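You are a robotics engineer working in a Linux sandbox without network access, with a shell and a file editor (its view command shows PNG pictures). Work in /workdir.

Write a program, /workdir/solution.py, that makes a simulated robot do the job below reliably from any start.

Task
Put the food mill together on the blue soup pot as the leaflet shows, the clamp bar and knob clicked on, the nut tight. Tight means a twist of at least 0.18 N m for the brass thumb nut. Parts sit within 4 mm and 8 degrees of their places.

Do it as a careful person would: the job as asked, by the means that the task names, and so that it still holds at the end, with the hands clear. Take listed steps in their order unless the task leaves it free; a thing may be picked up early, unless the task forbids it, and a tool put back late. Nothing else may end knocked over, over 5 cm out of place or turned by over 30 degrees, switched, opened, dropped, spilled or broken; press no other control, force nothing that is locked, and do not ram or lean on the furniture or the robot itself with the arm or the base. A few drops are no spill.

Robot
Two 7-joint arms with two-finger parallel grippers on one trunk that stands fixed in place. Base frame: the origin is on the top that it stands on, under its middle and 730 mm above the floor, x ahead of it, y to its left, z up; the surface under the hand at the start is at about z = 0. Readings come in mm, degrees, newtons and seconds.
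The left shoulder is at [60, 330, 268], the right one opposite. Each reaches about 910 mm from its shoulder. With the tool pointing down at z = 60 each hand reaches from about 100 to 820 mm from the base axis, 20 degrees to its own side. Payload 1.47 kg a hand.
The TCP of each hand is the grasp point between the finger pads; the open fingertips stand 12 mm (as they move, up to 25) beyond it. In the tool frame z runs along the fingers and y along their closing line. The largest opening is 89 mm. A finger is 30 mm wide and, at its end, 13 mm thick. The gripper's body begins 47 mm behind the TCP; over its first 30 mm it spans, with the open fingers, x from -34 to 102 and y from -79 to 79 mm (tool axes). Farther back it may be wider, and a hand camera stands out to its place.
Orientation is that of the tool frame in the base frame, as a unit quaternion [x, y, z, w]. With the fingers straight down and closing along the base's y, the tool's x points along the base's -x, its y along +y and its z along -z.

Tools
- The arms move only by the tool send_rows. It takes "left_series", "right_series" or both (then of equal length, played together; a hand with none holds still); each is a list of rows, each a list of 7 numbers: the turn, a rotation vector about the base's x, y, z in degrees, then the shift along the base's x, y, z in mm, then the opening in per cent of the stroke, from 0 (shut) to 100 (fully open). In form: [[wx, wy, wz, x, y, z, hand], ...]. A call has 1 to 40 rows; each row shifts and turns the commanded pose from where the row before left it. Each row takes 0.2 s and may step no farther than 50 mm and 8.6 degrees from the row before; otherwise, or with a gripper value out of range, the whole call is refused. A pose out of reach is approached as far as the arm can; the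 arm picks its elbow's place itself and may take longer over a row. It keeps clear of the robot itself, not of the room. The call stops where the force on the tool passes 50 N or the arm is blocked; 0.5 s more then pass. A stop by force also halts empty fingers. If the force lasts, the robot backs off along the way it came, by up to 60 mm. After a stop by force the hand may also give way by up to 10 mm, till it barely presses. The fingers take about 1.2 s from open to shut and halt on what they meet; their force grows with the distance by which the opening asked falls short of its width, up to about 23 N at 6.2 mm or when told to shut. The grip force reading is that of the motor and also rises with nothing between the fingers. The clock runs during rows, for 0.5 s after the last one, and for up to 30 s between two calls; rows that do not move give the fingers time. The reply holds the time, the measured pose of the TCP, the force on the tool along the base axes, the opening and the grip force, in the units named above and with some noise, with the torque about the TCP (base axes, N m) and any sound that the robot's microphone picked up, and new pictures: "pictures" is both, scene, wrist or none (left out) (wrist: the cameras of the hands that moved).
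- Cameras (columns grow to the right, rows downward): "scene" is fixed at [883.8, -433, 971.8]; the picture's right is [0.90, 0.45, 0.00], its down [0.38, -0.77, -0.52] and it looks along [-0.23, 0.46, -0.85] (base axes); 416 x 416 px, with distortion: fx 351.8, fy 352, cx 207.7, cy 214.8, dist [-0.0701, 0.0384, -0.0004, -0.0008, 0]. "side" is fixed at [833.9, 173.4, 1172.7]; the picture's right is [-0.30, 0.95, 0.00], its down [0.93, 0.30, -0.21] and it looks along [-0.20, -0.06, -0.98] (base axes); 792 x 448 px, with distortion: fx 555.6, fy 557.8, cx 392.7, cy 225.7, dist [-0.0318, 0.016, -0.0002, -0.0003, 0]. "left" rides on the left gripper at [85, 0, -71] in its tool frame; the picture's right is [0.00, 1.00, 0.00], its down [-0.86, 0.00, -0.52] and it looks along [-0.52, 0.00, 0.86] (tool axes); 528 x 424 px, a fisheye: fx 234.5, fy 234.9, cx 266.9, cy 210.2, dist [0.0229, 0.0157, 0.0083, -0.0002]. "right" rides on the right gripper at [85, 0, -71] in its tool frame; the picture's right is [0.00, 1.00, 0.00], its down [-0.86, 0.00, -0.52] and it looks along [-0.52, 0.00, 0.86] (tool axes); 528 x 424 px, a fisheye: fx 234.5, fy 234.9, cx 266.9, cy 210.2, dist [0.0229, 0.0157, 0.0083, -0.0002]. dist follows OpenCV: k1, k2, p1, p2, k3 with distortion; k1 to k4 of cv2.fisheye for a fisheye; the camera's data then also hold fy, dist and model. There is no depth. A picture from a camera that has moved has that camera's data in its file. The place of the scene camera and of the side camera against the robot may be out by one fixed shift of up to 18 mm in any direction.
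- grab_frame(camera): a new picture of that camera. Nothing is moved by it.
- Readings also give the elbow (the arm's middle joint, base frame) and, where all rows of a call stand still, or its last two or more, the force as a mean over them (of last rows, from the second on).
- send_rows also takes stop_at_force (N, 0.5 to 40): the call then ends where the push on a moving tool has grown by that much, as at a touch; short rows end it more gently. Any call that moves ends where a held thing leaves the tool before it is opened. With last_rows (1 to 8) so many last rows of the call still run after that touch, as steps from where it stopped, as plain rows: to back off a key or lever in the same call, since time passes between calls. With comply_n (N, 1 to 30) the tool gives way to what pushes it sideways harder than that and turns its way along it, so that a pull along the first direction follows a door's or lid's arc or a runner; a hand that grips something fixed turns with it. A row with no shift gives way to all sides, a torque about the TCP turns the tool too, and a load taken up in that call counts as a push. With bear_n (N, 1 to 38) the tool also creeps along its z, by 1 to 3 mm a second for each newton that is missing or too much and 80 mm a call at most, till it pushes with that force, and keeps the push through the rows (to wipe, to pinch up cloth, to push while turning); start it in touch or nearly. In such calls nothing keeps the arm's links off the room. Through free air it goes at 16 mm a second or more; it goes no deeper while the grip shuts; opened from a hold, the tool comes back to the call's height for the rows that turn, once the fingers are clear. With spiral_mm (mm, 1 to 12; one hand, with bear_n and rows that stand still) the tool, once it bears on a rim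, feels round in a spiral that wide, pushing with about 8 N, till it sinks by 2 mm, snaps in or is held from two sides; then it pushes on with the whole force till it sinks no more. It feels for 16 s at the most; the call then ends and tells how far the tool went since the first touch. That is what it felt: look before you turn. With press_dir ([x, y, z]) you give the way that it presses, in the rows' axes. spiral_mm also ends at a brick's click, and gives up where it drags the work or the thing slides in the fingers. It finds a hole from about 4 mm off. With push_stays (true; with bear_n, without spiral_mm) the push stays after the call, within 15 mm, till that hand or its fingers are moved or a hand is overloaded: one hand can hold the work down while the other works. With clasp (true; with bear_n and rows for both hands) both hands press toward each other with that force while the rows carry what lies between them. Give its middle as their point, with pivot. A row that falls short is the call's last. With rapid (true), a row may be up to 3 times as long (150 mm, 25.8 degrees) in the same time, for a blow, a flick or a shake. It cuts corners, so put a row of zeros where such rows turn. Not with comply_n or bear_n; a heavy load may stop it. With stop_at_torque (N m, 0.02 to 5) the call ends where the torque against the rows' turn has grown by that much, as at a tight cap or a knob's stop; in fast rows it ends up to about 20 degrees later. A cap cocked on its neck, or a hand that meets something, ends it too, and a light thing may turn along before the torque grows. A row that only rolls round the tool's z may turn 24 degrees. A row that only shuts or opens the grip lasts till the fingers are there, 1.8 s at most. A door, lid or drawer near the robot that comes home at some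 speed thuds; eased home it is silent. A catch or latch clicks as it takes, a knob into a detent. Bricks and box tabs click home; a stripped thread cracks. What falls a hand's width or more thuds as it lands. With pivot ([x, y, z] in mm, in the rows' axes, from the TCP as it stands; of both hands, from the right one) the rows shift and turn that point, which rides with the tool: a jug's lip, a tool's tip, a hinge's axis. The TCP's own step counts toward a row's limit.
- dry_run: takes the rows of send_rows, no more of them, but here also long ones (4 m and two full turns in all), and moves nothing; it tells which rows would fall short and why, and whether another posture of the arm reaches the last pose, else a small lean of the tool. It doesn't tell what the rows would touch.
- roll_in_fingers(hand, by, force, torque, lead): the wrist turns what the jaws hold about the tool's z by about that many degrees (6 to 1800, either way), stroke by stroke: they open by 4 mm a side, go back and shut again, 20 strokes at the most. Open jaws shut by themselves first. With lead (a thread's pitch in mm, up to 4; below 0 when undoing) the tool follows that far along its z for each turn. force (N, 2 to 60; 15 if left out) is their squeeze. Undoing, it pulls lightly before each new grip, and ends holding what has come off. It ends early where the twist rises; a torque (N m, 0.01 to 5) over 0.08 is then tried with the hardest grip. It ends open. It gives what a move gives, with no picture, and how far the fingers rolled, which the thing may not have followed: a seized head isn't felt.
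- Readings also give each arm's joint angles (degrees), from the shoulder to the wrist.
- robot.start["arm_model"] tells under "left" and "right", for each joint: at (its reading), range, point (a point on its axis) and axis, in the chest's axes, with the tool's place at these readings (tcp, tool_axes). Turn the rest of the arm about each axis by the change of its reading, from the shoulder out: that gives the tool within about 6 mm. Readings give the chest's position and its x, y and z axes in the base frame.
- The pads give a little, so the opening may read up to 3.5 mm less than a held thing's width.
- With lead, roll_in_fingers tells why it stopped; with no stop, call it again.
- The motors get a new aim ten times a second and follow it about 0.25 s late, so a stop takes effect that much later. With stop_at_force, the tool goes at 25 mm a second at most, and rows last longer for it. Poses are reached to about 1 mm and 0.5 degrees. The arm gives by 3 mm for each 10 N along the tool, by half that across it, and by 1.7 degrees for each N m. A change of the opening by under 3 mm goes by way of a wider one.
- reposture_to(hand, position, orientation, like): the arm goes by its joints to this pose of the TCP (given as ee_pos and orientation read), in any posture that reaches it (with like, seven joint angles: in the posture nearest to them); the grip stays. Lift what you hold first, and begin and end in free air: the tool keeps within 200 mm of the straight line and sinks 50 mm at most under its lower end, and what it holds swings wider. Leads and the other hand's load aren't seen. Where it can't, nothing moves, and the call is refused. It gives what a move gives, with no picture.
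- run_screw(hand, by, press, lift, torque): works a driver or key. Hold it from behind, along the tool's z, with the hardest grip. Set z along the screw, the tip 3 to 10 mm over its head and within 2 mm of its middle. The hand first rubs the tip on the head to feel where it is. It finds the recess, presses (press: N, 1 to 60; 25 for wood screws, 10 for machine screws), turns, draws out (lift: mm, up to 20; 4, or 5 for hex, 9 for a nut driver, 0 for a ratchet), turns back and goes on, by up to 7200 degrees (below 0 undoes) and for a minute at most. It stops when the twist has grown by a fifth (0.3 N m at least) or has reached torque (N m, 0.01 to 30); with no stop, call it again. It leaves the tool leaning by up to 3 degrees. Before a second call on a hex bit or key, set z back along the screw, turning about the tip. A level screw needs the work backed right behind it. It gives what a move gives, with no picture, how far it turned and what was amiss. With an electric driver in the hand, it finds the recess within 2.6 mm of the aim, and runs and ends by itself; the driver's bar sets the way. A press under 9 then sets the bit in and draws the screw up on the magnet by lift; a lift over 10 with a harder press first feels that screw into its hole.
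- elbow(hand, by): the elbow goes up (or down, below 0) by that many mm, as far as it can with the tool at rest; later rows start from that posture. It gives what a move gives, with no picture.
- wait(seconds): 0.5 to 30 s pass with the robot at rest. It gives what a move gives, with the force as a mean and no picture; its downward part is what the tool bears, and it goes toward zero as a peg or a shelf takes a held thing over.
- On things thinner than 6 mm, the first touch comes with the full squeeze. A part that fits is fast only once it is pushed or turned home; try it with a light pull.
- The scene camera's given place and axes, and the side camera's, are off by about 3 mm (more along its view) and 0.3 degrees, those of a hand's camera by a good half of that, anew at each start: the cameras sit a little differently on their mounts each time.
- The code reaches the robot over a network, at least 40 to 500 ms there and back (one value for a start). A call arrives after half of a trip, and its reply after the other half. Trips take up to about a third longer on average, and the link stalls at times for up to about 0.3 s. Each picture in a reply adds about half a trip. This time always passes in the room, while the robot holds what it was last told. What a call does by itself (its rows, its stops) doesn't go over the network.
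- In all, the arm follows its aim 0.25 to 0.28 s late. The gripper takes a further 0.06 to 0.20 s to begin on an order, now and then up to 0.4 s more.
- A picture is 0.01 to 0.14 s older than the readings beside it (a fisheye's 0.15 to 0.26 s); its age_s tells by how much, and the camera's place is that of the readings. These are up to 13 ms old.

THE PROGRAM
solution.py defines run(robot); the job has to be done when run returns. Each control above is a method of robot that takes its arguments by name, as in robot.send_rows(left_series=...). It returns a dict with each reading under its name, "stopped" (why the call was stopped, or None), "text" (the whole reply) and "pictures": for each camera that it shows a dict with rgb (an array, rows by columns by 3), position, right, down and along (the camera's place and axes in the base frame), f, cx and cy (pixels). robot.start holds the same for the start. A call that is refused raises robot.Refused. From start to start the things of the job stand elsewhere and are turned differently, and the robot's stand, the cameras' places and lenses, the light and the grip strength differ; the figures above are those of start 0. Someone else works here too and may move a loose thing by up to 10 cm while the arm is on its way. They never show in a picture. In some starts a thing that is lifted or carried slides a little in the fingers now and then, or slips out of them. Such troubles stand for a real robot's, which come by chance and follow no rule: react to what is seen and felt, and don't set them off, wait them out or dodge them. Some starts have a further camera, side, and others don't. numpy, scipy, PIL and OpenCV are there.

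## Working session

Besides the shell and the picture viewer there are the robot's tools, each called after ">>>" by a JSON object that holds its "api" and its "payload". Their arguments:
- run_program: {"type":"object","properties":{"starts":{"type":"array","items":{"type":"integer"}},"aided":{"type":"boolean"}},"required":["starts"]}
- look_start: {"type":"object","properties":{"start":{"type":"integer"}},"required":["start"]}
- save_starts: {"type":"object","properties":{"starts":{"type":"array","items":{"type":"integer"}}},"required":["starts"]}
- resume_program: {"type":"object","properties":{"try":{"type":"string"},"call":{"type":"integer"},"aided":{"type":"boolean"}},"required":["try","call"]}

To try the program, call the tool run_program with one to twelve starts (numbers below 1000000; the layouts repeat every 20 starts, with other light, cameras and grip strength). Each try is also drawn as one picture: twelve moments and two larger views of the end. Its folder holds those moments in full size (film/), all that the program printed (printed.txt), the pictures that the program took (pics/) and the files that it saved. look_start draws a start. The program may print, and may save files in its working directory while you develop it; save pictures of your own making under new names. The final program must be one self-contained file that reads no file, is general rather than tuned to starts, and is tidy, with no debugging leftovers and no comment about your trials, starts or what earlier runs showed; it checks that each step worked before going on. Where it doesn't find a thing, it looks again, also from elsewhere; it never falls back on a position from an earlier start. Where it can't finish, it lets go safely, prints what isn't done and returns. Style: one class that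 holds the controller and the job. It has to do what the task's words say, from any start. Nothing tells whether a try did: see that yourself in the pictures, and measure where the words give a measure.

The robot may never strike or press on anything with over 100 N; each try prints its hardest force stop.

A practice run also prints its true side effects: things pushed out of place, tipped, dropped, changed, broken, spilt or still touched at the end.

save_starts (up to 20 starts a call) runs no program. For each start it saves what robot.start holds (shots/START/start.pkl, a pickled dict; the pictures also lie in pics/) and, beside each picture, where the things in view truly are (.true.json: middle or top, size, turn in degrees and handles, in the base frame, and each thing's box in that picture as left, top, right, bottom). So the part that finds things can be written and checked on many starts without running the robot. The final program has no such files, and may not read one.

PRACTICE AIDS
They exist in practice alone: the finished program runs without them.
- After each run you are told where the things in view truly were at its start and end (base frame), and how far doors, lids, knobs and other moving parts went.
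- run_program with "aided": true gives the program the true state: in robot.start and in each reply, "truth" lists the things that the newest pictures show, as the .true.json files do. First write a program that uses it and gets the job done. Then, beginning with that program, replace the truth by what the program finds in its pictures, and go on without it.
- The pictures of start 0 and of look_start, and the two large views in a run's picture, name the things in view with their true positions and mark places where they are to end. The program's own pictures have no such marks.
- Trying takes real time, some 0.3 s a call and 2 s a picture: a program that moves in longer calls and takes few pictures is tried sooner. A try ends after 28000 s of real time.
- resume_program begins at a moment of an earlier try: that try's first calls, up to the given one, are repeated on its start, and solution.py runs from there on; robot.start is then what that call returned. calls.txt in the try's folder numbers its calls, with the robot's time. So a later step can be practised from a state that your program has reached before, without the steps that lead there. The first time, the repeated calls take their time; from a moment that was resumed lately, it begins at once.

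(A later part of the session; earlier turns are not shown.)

```bash
cd /workdir && cat src/b_models.py && cat debug.py && cat exp8.py && cat lg.sh ev.sh t37.py
```

```text
# --------------------------------------------------------------------------------------- models

RED, BRASS, GREY, WOOD, BUSY = range(6, 11)
AROUND = range(0, 360, 15)


def fingertip(gap):
    """How far the fingertips stand beyond the TCP at this opening."""
    return math.sqrt(55.3 ** 2 - (gap / 2 - 9) ** 2) - 30.2


def finger_outline():
    """Edges of the open fingers, in the tool's frame."""
    y, z = 44.6, fingertip(88.85)
    lines = [[(-12, y, z), (12, y, z)], [(-15.1, y, z - 3), (-15.1, y, z - 28)],
             [(15.2, y + 6.8, z - 2), (15.2, y + 6.8, z - 10)], [(15.2, y + 2.5, z - 1.1), (15.2, y + 5.8, z - 1.1)]]
    return solid(lines=[np.array(line) * (1, side, 1) for line in lines for side in (1, -1)], step=0.7)


def finger_boxes(gap, margin=0.0):
    y, z = gap / 2, fingertip(gap)
    half = [box((-15, 15), (y, y + 7), (z - 44, z)), box((-15, 15), (y + 7, y + 14), (z - 44, z - 13)),
            box((-19, 19), (y + 1, y + 24), (-47, z - 40))]
    return [np.sort(b * (1, side, 1), axis=0) + np.array([[-margin], [margin]]) for b in half for side in (1, -1)]


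def blade(radius, count):
    """Points of the paddle's blade, which rises anticlockwise from the paddle's x axis."""
    angle = np.radians(np.linspace(0, 330.5, count))
    return np.c_[radius * np.cos(angle), radius * np.sin(angle), 2 + 3.4 * angle]


def turned(yaws, *rests):
    return [turn(Z * yaw) @ turn(rest) for rest in rests or [(0, 0, 0)] for yaw in yaws]


def kind(model, rests, colour=None, patch=lambda skin: skin):
    """Give a model the ways it may lie, and the colour that a patch of its skin shows."""
    model.rests, model.colour, model.patch = rests, colour, patch(model.skin)
    return model


UPRIGHT = turned([0])
BOARD = box((-139, 139), (-149.5, 149.5), (0, 8.5))
MODELS = {
    "counter": kind(solid(lines=[[(-400, -603, 0), (0, -603, 0), (0, 603, 0), (-400, 603, 0)]], step=8),
                    turned(np.arange(-3, 3.1, 0.5))),
    "leaflet": kind(solid(boxes=[box((-0.5, 0), (-211, 211), (0, 302))], step=6),
                    turned(np.arange(-24, 24.1, 1.5), Y * -29.4), GREY, lambda skin: skin[skin[:, 2] < 45]),
    "board": kind(solid(boxes=[BOARD], step=6), turned(range(0, 180, 2)), WOOD, lambda skin: skin[skin[:, 2] > 8]),
    "fittings": kind(solid([rod(5.4, 9, 29, shift(-64, 75))],
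                           [box((104.5, 115.5), (-45.5, 45.5), (9, 14))]), UPRIGHT),
    "pot": kind(solid([lathe([(0, 0), (70.1, 0), (70.6, 88.8), (66.9, 88.4), (66.8, 5.5), (0, 5.5)])], step=3),
                UPRIGHT, GREY, lambda skin: skin[skin[:, 2] > 88]),
    "hopper": kind(solid([lathe([(52.7, 0), (62, 0), (67, 19), (77.9, 19), (77.9, 21.5), (69.5, 21.5), (84.6, 68.6),
                                 (82.6, 70.8), (61.2, 2), (52.7, 2)]),
                          lathe([(0, 96), (7.5, 96), (9.5, 112), (9.5, 158), (5.5, 166), (0, 166)],
                                shift(z=47.5) @ turn(Y * 90))],
                         [box((80, 96), (-8, 8), (46, 50))], step=3),
                   turned(range(0, 360, 6)), RED, lambda skin: skin[skin[:, 0] > 100]),
    "disc": kind(solid([rod(58.4, 0, 3), lathe([(0, 3), (5.8, 3), (5.8, 23), (4, 25.7), (0, 25.7)])], step=2),
                 UPRIGHT + turned(AROUND[::2], Y * 10, Y * 159), GREY),
    "paddle": kind(solid([rod(13, 10, 31), rod(6.25, 31, 88),
                          lathe([(0, 101.3), (3, 101.3), (3, 111.2), (1.7, 112.7), (0, 112.7)])],
                         [box((-3.8, 3.8), (-3.8, 3.8), (88, 101.3))], [[(13, 0, 2), *blade(54, 121), (11.3, -6.4, 21.6)]],
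                         [blade(radius, 2 * radius) for radius in range(16, 54, 4)]),
                   turned(AROUND[::2], Y * 0, Y * 18, Y * -18, X * 18, X * -18) + turned(AROUND, Y * 116, Y * -116),
                   GREY, lambda skin: skin[skin[:, 2] < 25]),
    "spring": kind(solid([tube(7.4, 9.4, 1, 29)], step=1), UPRIGHT + turned(AROUND[:12], Y * 90), BUSY),
    "bar": kind(solid([tube(7.5, 13.7, 9.5, 30.3)],
                      [box(sorted((9 * side, 90 * side)), (-10.7, 10.7), (10, 15.6)) for side in (1, -1)]
                      + [box(sorted((87 * side, 90 * side)), (-10.2, 10.2), (0, 10)) for side in (1, -1)]),
                turned(range(0, 180, 5), X * 0, X * 180) + turned(range(0, 360, 6), X * 90), RED),
    "crank": kind(solid([lathe([(0, 3.5), (3.9, 3.5), (3.9, 28.2), (2.6, 29.7), (0, 29.7)], shift(62))],
                        [box((-11, 4.5), (4.5, 11), (0, 13.8)), box((4.5, 11), (-4.5, 11), (0, 13.8)),
                         box((-4.5, 11), (-11, -4.5), (0, 13.8)), box((-11, -4.5), (-11, 4.5), (0, 13.8)),
                         box((11, 71.6), (-8, 8), (0, 3.5))], step=1),
                  turned(range(0, 360, 10), Y * 0, Y * 14, Y * -14, X * 25, X * -25, X * 90, X * -90, Y * 165), GREY),
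    "nut": kind(solid([lathe([(3.15, 0), (13.2, 0), (13.2, 14.9), (12.7, 15.6), (3.15, 15.6)])], step=1),
                UPRIGHT + turned(AROUND[::3], Y * 30) + turned(AROUND[:12], Y * 90), BRASS),
    "knob": kind(solid([lathe([(0, 0), (9, 0), (12.1, 10.6), (12.9, 22.3), (11.9, 33.1), (5.3, 37.7), (0, 38)])], step=1),
                 UPRIGHT + turned(AROUND, Y * 90), RED),
}
BLADE_ENDS = solid(lines=[[(13, 0, 2), (54, 0, 2)], [blade(54, 2)[1], (11.3, -6.4, 21.6)]], step=1)
MILL, ROUND = solid([rod(91, 0, 146)], step=3), ("disc", "spring", "nut", "knob")
END_FOR_END = {name: shift(z=length) @ turn(X * 180) for name, length in (("spring", 30), ("knob", 39))}
MOUNT = shift(85.15, 0, -70.25) @ turn(Y * -31.125) @ turn(Z * 90)


import pickle, time, traceback, builtins
np.set_printoptions(precision=1, suppress=True, linewidth=200)
LOG = SimpleNamespace(calls=0, looks=[], truth={}, job=None, f=open('trace.txt', 'w'), wall=999, j1=999, elbows=0, notes=[], leaf=None)
def desc(T): return f"{T[:3,3]} y{yaw_of(T):.1f} t{tilt_of(T):.1f}"
def say(*a): builtins.print(f"{LOG.job.reading['time_s']:.0f}s #{LOG.calls}", *a, file=LOG.f, flush=True)
def print(*a):
    say('>>', *a)
    if 'is on' not in a[0]: builtins.print(*a)
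def versus(name, pose):
    t = LOG.truth.get(name)
    if not t or pose is None: return ''
    return f"[err {carry(pose, MODELS[name].middle) - t['centre']} y{t['yaw']:.0f} t{t['tilt']}]"
def wrapm(name, after):
    f = getattr(FoodMillJob, name)
    def g(self, *a, **k):
        LOG.job = self
        r = f(self, *a, **k); after(self, r, *a, **k); return r
    setattr(FoodMillJob, name, g)
def _note(s, r, reply):
    LOG.calls += 1
    for t in reply.get('truth') or []:
        key = {'arm': 'crank'}.get(t['name'].split()[-1], t['name'].split()[-1]); old = LOG.truth.get(key); LOG.truth[key] = t
        if old and key not in ('board', 'shaker') and not (s.load and s.load.name == key) and key not in s.built[1:] and np.abs(np.subtract(old['centre'], t['centre'])).max() > 4 and key != getattr(LOG, 'last', 0):
            say('   MOVED', key, old['centre'], t['centre'], t['tilt'])
    if s.load: LOG.last = s.load.name
    if s.counter is not None: LOG.wall = min(LOG.wall, s.counter[1, 3] + 603 - reply['left_elbow'][1])
    LOG.j1 = min(LOG.j1, reply['left_joint angles'][0])
    for l in reply['text'].split('\n'):
        if 'so far' in l and l not in LOG.notes: LOG.notes.append(l); say('   !!', l[:200], np.round(s.joints('left')), np.round(s.joints('right')))
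        if not l.startswith(("time_s", "left_", "right_", "chest")) and not l.endswith("as far as the arm can: row 1") and not l.startswith(("fingers rolled", "strokes", "stopped: the twist")) and 'allow a turn' not in l and 'so far' not in l and 'as much as was asked' not in l: say('   !', l[:230])
wrapm('note', _note)
def _shots(s, r, hands):
    for hand, p, tool, gap in r:
        LOG.looks.append(dict(call=LOG.calls, hand=hand, png=cv2.imencode('.png', p['rgb'])[1], pic={k: v for k, v in p.items() if k != 'rgb'}, tool=tool, gap=gap,
                              poses=dict(s.poses), built=list(s.built), load=s.load and dict(vars(s.load)), truth=dict(LOG.truth), ruled=list(s.false_sightings),
                              tools={h: s.tool(h) for h in HANDS}))
wrapm('shots', _shots)
wrapm('search', lambda s, r, name, views, around=None, floor=4: say('search', name, f'{r[1]:.2f}', floor > 50 and floor or '', r[0] is not None and desc(r[0]), versus(name, r[0])) if around is not None or s.built else None)
wrapm('approach', lambda s, p, name: say('APPROACH', name, p and f"{p.hand} final={p.final} cost {p.cost:.1f} w{p.width} gap {p.gap} grip {p.grip[:3,3]} pitch {angle_between(p.grip[:3,2],-Z):.0f} goalyaw {yaw_of(p.goal):.0f} j {np.round(s.reading[p.hand+'_joint angles']).astype(int)}"))
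wrapm('pick_up', lambda s, r, p: say('pick_up', r, 'gap', s.gap(p.hand)))
_mg = FoodMillJob.measure_grip
def mg(s, view):
    g = s.load.grip; r = _mg(s, view); d = inverse(s.load.grip) @ g
    say('  grip', r, 'moved(tool)', (inverse(s.load.grip) - inverse(g))[:3, 3], rotation_of(d), LOG.scores, 'gap', s.gap(s.load.hand), versus(s.load.name, s.held_pose())); return r
FoodMillJob.measure_grip = mg
_fe, _ft = fit_edges, fit_together
def fit_together(things, *a, **k):
    r = _ft(things, *a, **k); LOG.score = r[1]; LOG.scores = getattr(LOG, 'scores', [])[-3:] + [round(r[1], 2)]; return r
_tr = FoodMillJob.track
def tr(s, views):
    p = s.poses['pot']; r = _tr(s, views)
    say('  track', r, LOG.scores[-1:], (s.poses['pot'] - p)[:3, 3], versus('pot', s.poses['pot'])); return r
FoodMillJob.track = tr
wrapm('measure', lambda s, r, name, views: say('  measure', name, r, LOG.scores[-3:] if name in ('paddle', 'crank') else LOG.scores[-1:], desc(s.poses[name]), versus(name, s.poses[name])))
_mv = FoodMillJob.move
def mv(s, hand, pose, step=20, **k):
    r = _mv(s, hand, pose, step, **k)
    if 'stop_at_force' in k and (not r or apart(s.tool(hand), pose) > 2.5):
        say('    guarded', r, 'left', (s.tool(hand) - pose)[:3, 3], 'F', s.reading[hand + '_wrist_force'], s.load and 'part ' + desc(s.held_pose()))
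    return r
FoodMillJob.move = mv
wrapm('lower', lambda s, r, stations: say('lower', r, desc(s.held_pose()), 'aim', desc(stations[-1])))
wrapm('sits_right', lambda s, r, name, views: say('SITS', name, r, LOG.scores[-2:], desc(s.poses[name]), 'off', (inverse(s.seat(name, 0)) @ s.poses[name])[:3, 3], versus(name, s.poses[name])))
wrapm('survey', lambda s, r, *a: say('survey', a))
wrapm('set_down', lambda s, r, *a: say('set down'))
wrapm('hold_crank', lambda s, r, p: say('HOLD', r, p.holder, f'{p.cost:.1f}', 'gap', s.gap(p.holder), np.round(s.joints(p.holder))))
wrapm('turn_nut', lambda s, r, hand, grasp, by: say('turn_nut', by, r, 'holder F', s.reading[s.crank_holder + '_wrist_force']))
_run = run
def run(robot):
    try:
        _run(robot)
    except Exception:
        builtins.print(traceback.format_exc()[-500:]); say(traceback.format_exc())
    j = LOG.job
    say('END', j.built, f'cpu {time.process_time():.0f} elbow-wall {LOG.wall:.0f} j1 {LOG.j1} steps {LOG.elbows}')
    pickle.dump(dict(looks=LOG.looks, mounts=j.mounts, chromas=j.chromas, counter=j.counter, fixtures=[p for _, p in j.fixtures], poses=j.poses), open('log.pkl', 'wb'))
def _insp(s, r):
    t = LOG.truth
    say('INSPECT', r[0], f'{r[1]:.1f}', *(['true', np.subtract(t['pot']['centre'], t['disc']['centre'])[:2] if 'disc' in t else '', 'nut', np.subtract(t['pot']['centre'], t['nut']['centre'])[:2], [t[k]['yaw'] for k in ('hopper', 'paddle', 'crank')]] if t else []))
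wrapm('inspect', _insp)

_se = FoodMillJob.steer_elbow
def se(s, hand, poses):
    c, j = LOG.calls, s.joints(hand); _se(s, hand, poses)
    if LOG.calls > c: LOG.elbows += LOG.calls - c; say('    steer', hand, LOG.calls - c, np.round(j), '->', np.round(s.joints(hand)))
FoodMillJob.steer_elbow = se
wrapm('shut_in', lambda s, r, name: r and say('SHUT IN', name))
wrapm('slide_mill', lambda s, r, step: say('SLID', step, desc(s.poses['hopper']), desc(s.poses['pot']), versus('pot', s.poses['pot']), LOG.truth.get('pot', {}).get('centre'), LOG.truth.get('hopper', {}).get('yaw')))
wrapm('measure_blade', lambda s, r, views: say('  blade', f"{yaw_of(s.poses['paddle']):.1f}", versus('paddle', s.poses['paddle'])))

def rel():
    t = LOG.truth
    return f"p{t['paddle']['yaw']:.0f} c-p{wrap(t['crank']['yaw']-t['paddle']['yaw']):+.0f} n-p{wrap(t['nut']['yaw']-t['paddle']['yaw']):+.0f} ct{t['crank']['tilt']} pt{t['paddle']['tilt']}"
def steps(s, hand, d, n, lim):
    for i in range(n):
        s.note(s.robot.send_rows(**{hand + '_series': [[0, 0, -d, 0, 0, 0, 0]]}, pictures='wrist'))
        tq = s.reading[hand + '_ft_torque'][2]
        s.note(s.robot.wait(seconds=2)); tq2 = s.reading[hand + '_ft_torque'][2]
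        say('  step', d, f"yaw {yaw_of(s.tool(hand) @ DOWN):.1f} tq {tq} {tq2}", 'hF', s.reading[s.crank_holder + '_wrist_force'], rel())
        if abs(tq) > lim: break
    s.aims[hand] = s.tool(hand)
def sweep(s, hand, d, n, lim):
    s.note(s.robot.send_rows(**{hand + '_series': [[0, 0, -d, 0, 0, 0, 0]] * n}, pictures='wrist', stop_at_torque=lim))
    say('  sweep', d, n, lim, f"yaw {yaw_of(s.tool(hand) @ DOWN):.1f} tq {s.reading[hand + '_ft_torque'][2]}", bool(s.reading['stopped']), rel())
    s.aims[hand] = s.tool(hand)
    return s.reading['stopped']


def quick(s, hand, d, n, lim):
    for i in range(n):
        s.note(s.robot.send_rows(**{hand + '_series': [[0, 0, -d, 0, 0, 0, 0]]}, pictures='wrist'))
        tq = s.reading[hand + '_ft_torque'][2]
        say('  step', d, f"yaw {yaw_of(s.tool(hand) @ DOWN):.1f} tq {tq}", 'hF', s.reading[s.crank_holder + '_wrist_force'], rel())
        if abs(tq) > lim: break
    s.aims[hand] = s.tool(hand)
_sd = FoodMillJob.screw_down
def sd(s, plan):
    r = _sd(s, plan); hand = plan.turner; say('roll', r, rel())
    s.set_gap(plan.holder, 16); s.set_gap(plan.holder, 0); say('roll regrip', s.reading[plan.holder + '_wrist_force'])
    grasp = placed(plan.twist, carry(s.poses['nut'], Z * 28))
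    s.reach_nut(hand, grasp @ turn(Z * 40), 0); s.look(hand); say('roll open', rel()); s.set_gap(hand, 0); s.look(hand); say('roll shut', rel())
    quick(s, hand, 1, 14, 0.23)
    s.set_gap(hand, 36); s.look(hand); say('roll opened', rel())
    for lim in (0.07, 0.1, 0.13, 0.16, 0.2, 0.24):
        s.set_gap(hand, 36); s.set_gap(hand, 0)
        if not sweep(s, hand, -0.5, 40, lim): break
    sweep(s, hand, 1, 16, 1)
    quick(s, hand, 1, 14, 0.23)
    quick(s, hand, -1, 14, 1)
    quick(s, hand, -4, 4, 1)
    s.let_go(hand, 42, 25)
    s.reach_nut(hand, grasp, 165)
    s.note(s.robot.roll_in_fingers(hand=hand, by=360, force=15, torque=0.3, lead=1)); s.aims[hand] = s.tool(hand)
    s.look(hand); say('roll', rel(), s.reading['stopped'])
    s.note(s.robot.roll_in_fingers(hand=hand, by=-30, force=15, torque=0.1, lead=-1)); s.aims[hand] = s.tool(hand)
    txt = [l for l in s.reading['text'].split('\n') if not l.startswith(('left_', 'right_', 'chest', 'time'))]
    s.look(hand); say('roll back', rel(), txt)
    s.let_go(hand, 42, 25)
    raise RuntimeError('experiment over')
FoodMillJob.screw_down = sd
#!/bin/sh
sed -e 's/; the commanded pose.*//; s/array//g; s/  */ /g; s/\[ /[/g' runs/$1/trace.txt | grep -v "approached as far as the arm can: row 1$" | cut -c1-${2:-190}
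#!/bin/sh
for r in "$@"; do echo "== $r"; ./lg.sh $r 150 | grep -E "MOVED|leant|blocked|slipped|INSPECT|turn_nut|meet the other|!|SHUT|SLID|END|None$|False [^l]|False$|set down|survey|Error|Stopped|HOLD" | grep -v "heard: snap\|720 None"; ./lg.sh $r | grep -c guarded; done
from dev import *
for run in sys.argv[1:]:
    D=L(run,'log'); out=[]; last=None
    for l in D['looks']:
        t=l['truth']
        if 'crank' in l['built']:
            r=(t['hopper']['yaw'],t['paddle']['yaw'],t['crank']['yaw'],t['nut']['centre'][2])
            if r!=last: out.append(f"#{l['call']} h{r[0]:.0f} p{wrap(r[1]-r[0]+90):+.0f} c-p{wrap(r[2]-r[1]):+.0f} z{r[3]:.0f}")
            last=r
    print(run,' | '.join(out))
```

```bash
cd /workdir && cat src/d_planning.py
```

```text
# ------------------------------------------------------------------------------------- planning

HANDS = {"left": 1, "right": -1}
OTHER = {"left": "right", "right": "left"}
DOWN = turn(Y * 180)
CELL, CORNER, CELLS = 2.0, np.array([-100.0, -900.0]), (520, 940)
PITCHES = (0, 10, -10, 20, -20, 32, -32, 45, -45, 56, -56, 66, -66, 90, -90)
SKIRT = np.vstack([Z * -60, ring(48, -36, 38)[0]])
UPPER_ARM, PADDING = solid(boxes=[box((-30, 30), (-20, 100), (-30, 280))], step=50), 44


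def hold(width, span, frames, cost=0):
    """Where a part may be gripped: it is width thick over a span of the z axis of each of the frames."""
    return SimpleNamespace(width=width, span=span, frames=frames, cost=cost)


def part(base, seat, gates, *holds):
    """A part sits at seat on its base; on the way down it is lined up at the gates, which are heights above the seat."""
    return SimpleNamespace(base=base, seat=shift(*seat), gates=gates, holds=holds)


RIM = [turn(Z * bearing) @ shift(82, 0, 65) @ turn(Y * 18) @ turn(Z * side)
       for bearing in range(50, 311, 20) for side in (90, -90)]
PARTS = {
    "hopper": part("pot", (0, 0, 70.3), (45, 23), hold(6, (-28, 4), RIM)),
    "disc": part("hopper", (0, 0, 2.5), (90, 8), hold(11.6, (4, 24), turned(AROUND))),
    "paddle": part("disc", (0, 0, 3.2), (85, 17), hold(12.4, (54, 88), turned(AROUND))),
    "spring": part("paddle", (0, 0, 31), (100, 86, 61, 42), hold(19.6, (1, 29), turned(AROUND))),
    "bar": part("paddle", (0, 0, 54.5), (78, 53, 28, 14), hold(26.6, (10, 30), turned((0, 180))),
                hold(26.6, (17, 30), turned(AROUND), 6)),
    "crank": part("paddle", (0, 0, 88), (45, 29, 16), hold(22, (0, 13.8), turned((0, 180))),
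                  hold(7.6, (4, 28), [shift(62) @ frame for frame in turned(AROUND)], 7)),
    "nut": part("paddle", (0, 0, 109), (26, 8), hold(26.6, (0, 15.6), turned(AROUND))),
    "knob": part("crank", (62, 0, 5.3), (46, 29), hold(25.6, (6, 34), turned(AROUND))),
}


def seat_height(name):
    return 0 if name == "pot" else seat_height(PARTS[name].base) + PARTS[name].seat[2, 3]


def squared(name, pose):
    """A part's pose; a round part is turned about its own axis until its y is level."""
    return level(pose[:3, 3], heading(pose[:3, 2])) @ turn(Y * tilt_of(pose)) if name in ROUND else pose


def cells(points):
    return tuple(np.clip((points[:, :2] - CORNER) / CELL, 0, np.subtract(CELLS, 1)).astype(int).T)


def terrain(things, wall=math.inf):
    """A map of the greatest height of the things at each place, with a wall beyond a given y."""
    heights = np.zeros(CELLS, np.float32)
    for model, pose in things:
        points = carry(pose, model.skin).astype(np.float32)
        np.maximum.at(heights, cells(points), points[:, 2])
    heights[:, CORNER[1] + CELL * np.arange(CELLS[1]) > wall] = 900
    return cv2.dilate(heights, np.ones((3, 3), np.uint8))


def widened(heights, margin):
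    size = 2 * round(margin / CELL) + 1
    return cv2.dilate(heights, cv2.getStructuringElement(cv2.MORPH_ELLIPSE, (size, size)))


def headroom(heights, points):
    return float((points[:, 2] - heights[cells(points)]).min())


def grounded(model, pose):
    """The pose, raised where it has the model a little below the top of the counter or of a board."""
    sinks = BOARD[:, 2] - carry(pose, model.skin)[:, 2].min()
    return shift(z=max(0, *sinks * (sinks < 4))) @ pose


@functools.cache
def gripper(narrow, wide):
    """The room that the gripper takes while its opening goes from narrow to wide, with a margin round its body."""
    fingers = [np.array([np.minimum(a[0], b[0]), np.maximum(a[1], b[1])])
               for a, b in zip(finger_boxes(narrow), finger_boxes(wide))]
    body = [box((-35, 36), (-55, 55), (-80, -45)), box((-41, 41), (-57, 57), (-200, -80)), box((-11, 11), (-89, 89), (-92, -42)),
            box((-62, -35), (-22, 22), (-126, -74)), box((36, 114), (-22, 22), (-130, -58))]
    model = solid(boxes=fingers + body, step=50)
    model.skin = np.vstack([surface(solid(boxes=fingers[:4], step=50), 4), surface(model, 10)])
    return model


def arm_of(start, hand):
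    """An arm as it stood at the start. Its ridge is to hold the leaflet's top, which stands close to the shoulders."""
    model, chest = start["arm_model"][hand], np.array(start["chest position"])
    points, tool = chest + model["point"], shift(*chest + model["tcp"])
    tool[:3, :3] = np.transpose(model["tool_axes"])
    return SimpleNamespace(side=HANDS[hand], shoulder=points[0], angles=np.array(model["at"]), points=points,
                           axes=np.array(model["axis"]), tool=tool, ridge=np.zeros((1, 3)))


def bones(elbow, wrist, hinge, tool):
    """Points along the middle of a forearm and its wrist."""
    return np.vstack([between(elbow, wrist, 40), between(wrist - 75 * hinge, wrist + 75 * hinge, 50),
                      carry(tool, between(Z * -292, Z * -132, 40))])


def underside(points):
    return (points[:, None] + SKIRT).reshape(-1, 3)


def skeleton(arm, angles):
    """The arm at these joint angles; its rates tell how the tool shifts and turns with each joint."""
    pose, points, axes = shift(), [], []
    for angle, point, axis in zip(angles - arm.angles, arm.points, arm.axes):
        points.append(carry(pose, point))
        axes.append(pose[:3, :3] @ axis)
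        pose = pose @ shift(*point) @ turn(axis * angle) @ shift(*-point)
    tool, elbow, wrist = pose @ arm.tool, points[3], points[4]
    return SimpleNamespace(tool=tool, bones=bones(elbow, wrist, axes[5], tool),
                           rates=np.hstack([np.radians(np.cross(axes, tool[:3, 3] - points)), 5 * np.array(axes)]).T,
                           splay=abs((elbow - arm.shoulder) @ unit(np.cross(Z, wrist - arm.shoulder))))


def angles_for(arm, angles, tool):
    """The joint angles that bring the tool to a pose close by with the least change, as rows do."""
    for _ in range(2):
        now = skeleton(arm, angles)
        miss = np.r_[(tool - now.tool)[:3, 3], 5 * rotation_of(tool @ inverse(now.tool))]
        angles = angles + now.rates.T @ np.linalg.solve(now.rates @ now.rates.T + 0.2 * np.eye(6), miss)
    return angles


def crowding(arm, inward, forward):
    """The cost of the upper arm, which bulges towards the other arm, coming near the ridge at these shoulder angles."""
    ridge = carry(turn(Y * -forward) @ turn(Z * arm.side * inward), arm.ridge - arm.shoulder) * (1, -arm.side, 1)
    return max(PADDING - distance(UPPER_ARM, ridge).min(), 0) ** 2 / 12


def elbow_swing(arm, angles, poses, heights, other):
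    """The steps in joint angles by which the elbow should swing before the tool goes on from the first of the poses.

    It is to stay up, unless that brings the arm near the ridge, the heights or the other arm's bones.
    """
    def awkwardness(angles):
        now = skeleton(arm, angles)
        return (crowding(arm, *angles[:2]) + max(now.splay - 40, 0) / 40 + max(abs(angles[2]) - 50, 0) / 25
                + max(15 - headroom(heights, underside(now.bones)), 0) / 5 + max(170 - cdist(now.bones, other).min(), 0) / 20
                + max(abs(angles).max() - 168, 0) / 5)

    def cost(angles):
        costs = [awkwardness(angles := angles_for(arm, angles, pose)) for pose in poses]
        return max(costs) + np.mean(costs)

    least, best, tool = cost(angles) - 1, [], skeleton(arm, angles).tool
    for way in (1, -1):
        steps, drift = [angles], way * np.eye(7)[0]
        while len(steps) < 10 and least > len(steps) / 10:
            idle = np.linalg.svd(skeleton(arm, steps[-1]).rates)[2][-1]
            drift = idle * math.copysign(12, idle @ drift)
            steps.append(angles_for(arm, steps[-1] + drift, tool))
            if awkwardness(steps[-1]) > awkwardness(angles) + 5:
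                break
            if (total := cost(steps[-1]) + len(steps) / 10) < least:
                least, best = total, steps[1:]
    return best


def posture(arm, tool):
    """The arm at a tool pose with its elbow up: its stretch, its shoulder's angles, its wrist's twist, bend and roll."""
    along, shoulder = tool[:3, 2], arm.shoulder
    flange = tool[:3, 3] - 246.8 * along
    fore = unit((flange - shoulder) * (1, 1, 0))
    for _ in range(5):
        out = unit(fore - (fore @ along) * along)
        wrist = flange - 76 * out
        stretch = float(np.linalg.norm(wrist - shoulder))
        side = unit(np.array([shoulder[1] - wrist[1], wrist[0] - shoulder[0], 0.0]))
        rise = math.degrees(math.acos(np.clip((297.7 ** 2 + stretch ** 2 - 351.2 ** 2) / (2 * 297.7 * stretch), -1, 1)))
        elbow = shoulder + 297.7 * carry(turn(side * -rise), unit(wrist - shoulder))
        fore = carry(turn(side * 12.75), unit(wrist - elbow))
    hinge = np.cross(out, along)
    return SimpleNamespace(stretch=stretch, inward=-arm.side * heading(wrist - shoulder),
                           forward=angle_between(wrist - shoulder, Z) - rise - 10.2, twist=angle_between(hinge, side),
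                           bend=angle_between(fore, along), roll=heading((out @ tool[:3, 0], hinge @ tool[:3, 0])),
                           bones=bones(elbow, wrist, hinge, tool))


def strain(arm, tool, rise, heights):
    """The cost of a tool pose to an arm; infinite where it can't. With a rise, it must also lift it and draw it back."""
    lean, costs = angle_between(tool[:3, 2], -Z), []
    for pose in [tool, shift(z=rise) @ tool, tool @ shift(z=-55)][:1 if not rise else 2 if lean < 8 else 3]:
        up = posture(arm, pose)
        if not (230 < up.stretch < 640 and 12 < up.bend < 150 and up.twist < 115 and abs(up.roll) < 160
                and headroom(heights, underside(up.bones)) > 5):
            return math.inf
        crowded = crowding(arm, up.inward, up.forward)
        if crowded:
            crowded = min(crowded, *(crowding(arm, up.inward + swing, up.forward + swing / 5) + swing / 15 for swing in (15, 30)))
        costs.append(max(up.stretch - 590, 0) / 20 + max(abs(up.roll) - 110, 0) / 30 + max(30 - up.bend, 0) / 10 + crowded)
    return lean / 25 + sum(costs) / len(costs)


@functools.cache
def pad_offsets(width, low, high, pitch):
    """The ways to lay the pads over a part's span at this pitch, as (cost, tool's pose in the frame), best first."""
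    tip = fingertip(width)
    axis = between(Z * low, Z * high, 0.25)
    options = []
    for slide, depth in itertools.product((0, 5, -5, 10, -10), np.arange((high - low) / 2 + 1.5, -8, -1.5)):
        pose = shift(z=(low + high) / 2) @ turn(Y * pitch) @ DOWN @ shift(slide, 0, depth - tip)
        x, _, z = carry(inverse(pose), axis).T
        contact = 0.25 * np.sum((abs(x) < 14) & (z < tip - 0.5) & (z > tip - 40))
        if contact >= 7:
            options.append((100 / contact + abs(slide) * 0.15 + abs(pitch) / 12 + depth / 50, pose))
    return sorted(options, key=lambda option: option[0])


def plan_move(name, pose, goals, rise, arms, heights, failed):
    """The cheapest grasp that takes a part from its pose to one of the goals, given as (cost, pose).

    arms maps each hand to its arm and its tool's present pose; grasps like the failed ones cost more.
    The cost is infinite where there is none.
    """
    skin = thinned(MODELS[name].skin, 400)
    sites = [(spec, frame) for spec in PARTS[name].holds for frame in spec.frames]
    best, known = SimpleNamespace(cost=math.inf), {}

    def effort(hand, tool, lift):
        key = hand, lift, (np.rint(tool[:3] * (30, 30, 30, 0.2)) + 0.0).tobytes()
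        if key not in known:
            known[key] = strain(arms[hand][0], tool, lift, heights)
        return known[key]

    def clear(tool, width, play):
        return headroom(heights, carry(tool, gripper(width + 4, width + play).skin)) > 1.2

    for pitch, (spec, frame), hand in itertools.product(PITCHES, sites, arms):
        offsets = pad_offsets(spec.width, *spec.span, pitch)
        usual = frame @ offsets[0][1]
        tool = pose @ usual
        if spec.cost + offsets[0][0] >= best.cost or tool[2, 2] > -0.35 or abs(tool[2, 1]) > 0.6:
            continue
        start = spec.cost + effort(hand, tool, 60) + 2 * abs(tool[2, 1]) + apart(tool, arms[hand][1]) / 600
        start += askew(tool, arms[hand][1]) / 180 + sum(20 for other in failed if apart(tool, other) < 30 and askew(tool, other) < 40)
        if start + offsets[0][0] >= best.cost:
            continue
        ends = [(cost + effort(hand, goal @ usual, rise) + abs(wrap(yaw_of(goal) - yaw_of(pose))) / 360, goal)
                for cost, goal in goals]
        ends = sorted((end for end in ends if end[0] < math.inf), key=lambda end: end[0])
        for (grip_cost, offset), (play, play_cost) in itertools.product(offsets, ((16, 0), (9, 1.5))) if ends else ():
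            grip, cost = frame @ offset, start + grip_cost + play_cost
            if cost + ends[0][0] >= best.cost or not clear(pose @ grip, spec.width, play):
                continue
            if distance(gripper(spec.width + play, spec.width + play), carry(inverse(grip), skin)).min() < 0.3:
                continue
            for end_cost, goal in ends:
                if cost + end_cost < best.cost and clear(goal @ grip, spec.width, 12):
                    best = SimpleNamespace(cost=cost + end_cost, name=name, pose=pose, hand=hand, grip=grip, goal=goal,
                                           width=spec.width, gap=spec.width + play)
    return best


def plan_push(hopper, step, arms, heights):
    """The best grasp of the hopper's rim to push it along by a step, as nearly from behind as can be."""
    best = SimpleNamespace(cost=math.inf)
    for hand, frame, pitch in itertools.product(HANDS, RIM, PITCHES[:5]):
        grasp = hopper @ frame @ pad_offsets(6, -28, 4, pitch)[0][1]
        cost = angle_between((hopper - hopper @ frame)[:3, 3] * (1, 1, 0), step) / 5
        cost += strain(arms[hand], grasp, 60, heights) + strain(arms[hand], shift(*step) @ grasp, 60, heights)
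        if cost < best.cost and headroom(heights, carry(grasp, gripper(10, 22).skin)) > 3:
            best = SimpleNamespace(cost=cost, hand=hand, grasp=grasp)
    return best


def plan_tightening(crank, arms, heights, wide, failed=()):
    """The best way for one hand to turn the nut while the other, lying nearly level, holds the crank's pin."""
    best = SimpleNamespace(cost=math.inf)
    for turner, holder in itertools.permutations(HANDS):
        over = carry(crank, (0, 0, 45))
        twist = level(over, heading(over - arms[turner].shoulder) + 180) @ DOWN
        rolling, turning = strain(arms[turner], twist, 25, heights), posture(arms[turner], twist).bones
        for bearing, lean in itertools.product((0, 15, -15, 30, -30), (75, 82)):
            hold = (level(carry(crank, (62, 0, 26)), yaw_of(crank) + bearing) @ turn(Y * lean) @ turn(Z * 180) @ DOWN
                    @ shift(z=-14))
            cost = rolling + abs(bearing) / 15 + (lean - 75) / 10
            cost += sum(40 - askew(hold, plan.hold) for plan in failed if plan.holder == holder and askew(hold, plan.hold) < 40)
            for pose in (hold, hold @ shift(z=-60)):
                holding = posture(arms[holder], pose).bones
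                cost += (strain(arms[holder], pose, 0, heights) + max(60 - headroom(wide, underside(holding)), 0) / 15
                         + max(230 - cdist(holding, turning).min(), 0) / 12)
            if cost < best.cost and headroom(heights, carry(hold, gripper(36, 36).skin)) > 3:
                best = SimpleNamespace(cost=cost, turner=turner, twist=twist, holder=holder, hold=hold)
    return best


def attitude(tool):
    """A tool's lean from straight down, as a rotation vector, and its yaw."""
    return rotation_of(swing(-Z, tool[:3, 2])), yaw_of(tool @ DOWN)


def lifted(arm, tool, points, heights):
    """The tool pose, lifted until the arm and these points of the tool are over the heights."""
    return shift(z=max(-headroom(heights, np.vstack([carry(tool, points), underside(posture(arm, tool).bones)])), 0)) @ tool


def route(arm, start, roll, goal, points, heights, step):
    """Poses from start, where the wrist stands at roll, to goal, lifted to keep the points and the arm over the heights."""
    (lean, yaw), (goal_lean, goal_yaw) = attitude(start), attitude(goal)
    expected = posture(arm, goal).roll - roll + heading(goal[:3, 3] - arm.shoulder) - heading(start[:3, 3] - arm.shoulder)
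    spin = expected + wrap(goal_yaw - yaw - expected)
    count = math.ceil(max(apart(start, goal) / step, math.hypot(spin, np.linalg.norm(goal_lean - lean)) * 4 / step, 1))
    poses = [placed(turn(lean + (goal_lean - lean) * share) @ turn(Z * (yaw + spin * share)) @ DOWN,
                    start[:3, 3] + (goal - start)[:3, 3] * share) for share in np.linspace(0, 1, count + 1)]
    needed = np.array([lifted(arm, pose, points, heights)[2, 3] for pose in poses])
    index = np.arange(count + 1)
    for i, pose in enumerate(poses):
        pose[2, 3] = min(max(pose[2, 3], (needed - 0.8 * step * np.maximum(abs(index - i) - 1, 0)).max()), 420)
        pose[:2, 3] += unit((arm.shoulder - pose[:3, 3])[:2]) * max(posture(arm, pose).stretch - 636, 0)
    return poses + [goal]


def rows_through(poses, step):
    """The turns and shifts, none longer than step, that lead from the first of the poses through the others."""
    rows = []
    for last, pose in itertools.pairwise(poses):
        change = np.r_[rotation_of(pose @ inverse(last)), (pose - last)[:3, 3]]
        count = math.ceil(max(askew(pose, last) / min(8.4, step / 3), apart(pose, last) / step, 1))
        rows += [(change / count).tolist()] * count
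    return rows


def likeliest_offset(misses, closing):
    """Where a hole most likely lies from where it was seen, given the level offsets at which it was missed.

    The fingers centre their load, so the doubt is least along their closing line.
    """
    grid = np.stack(np.meshgrid(*[np.arange(-4, 4.1, 0.25)] * 2), axis=-1)
    chance = np.exp(-0.5 * ((grid ** 2).sum(axis=2) + (grid @ closing[:2]) ** 2) / 1.5 ** 2)
    for miss in misses:
        chance *= 1 - 0.9 * np.exp(-(((grid - miss) ** 2).sum(axis=2) / 0.9 ** 2) ** 2)
    return grid.reshape(-1, 2)[cv2.GaussianBlur(chance, (0, 0), 2.5).argmax()]
```

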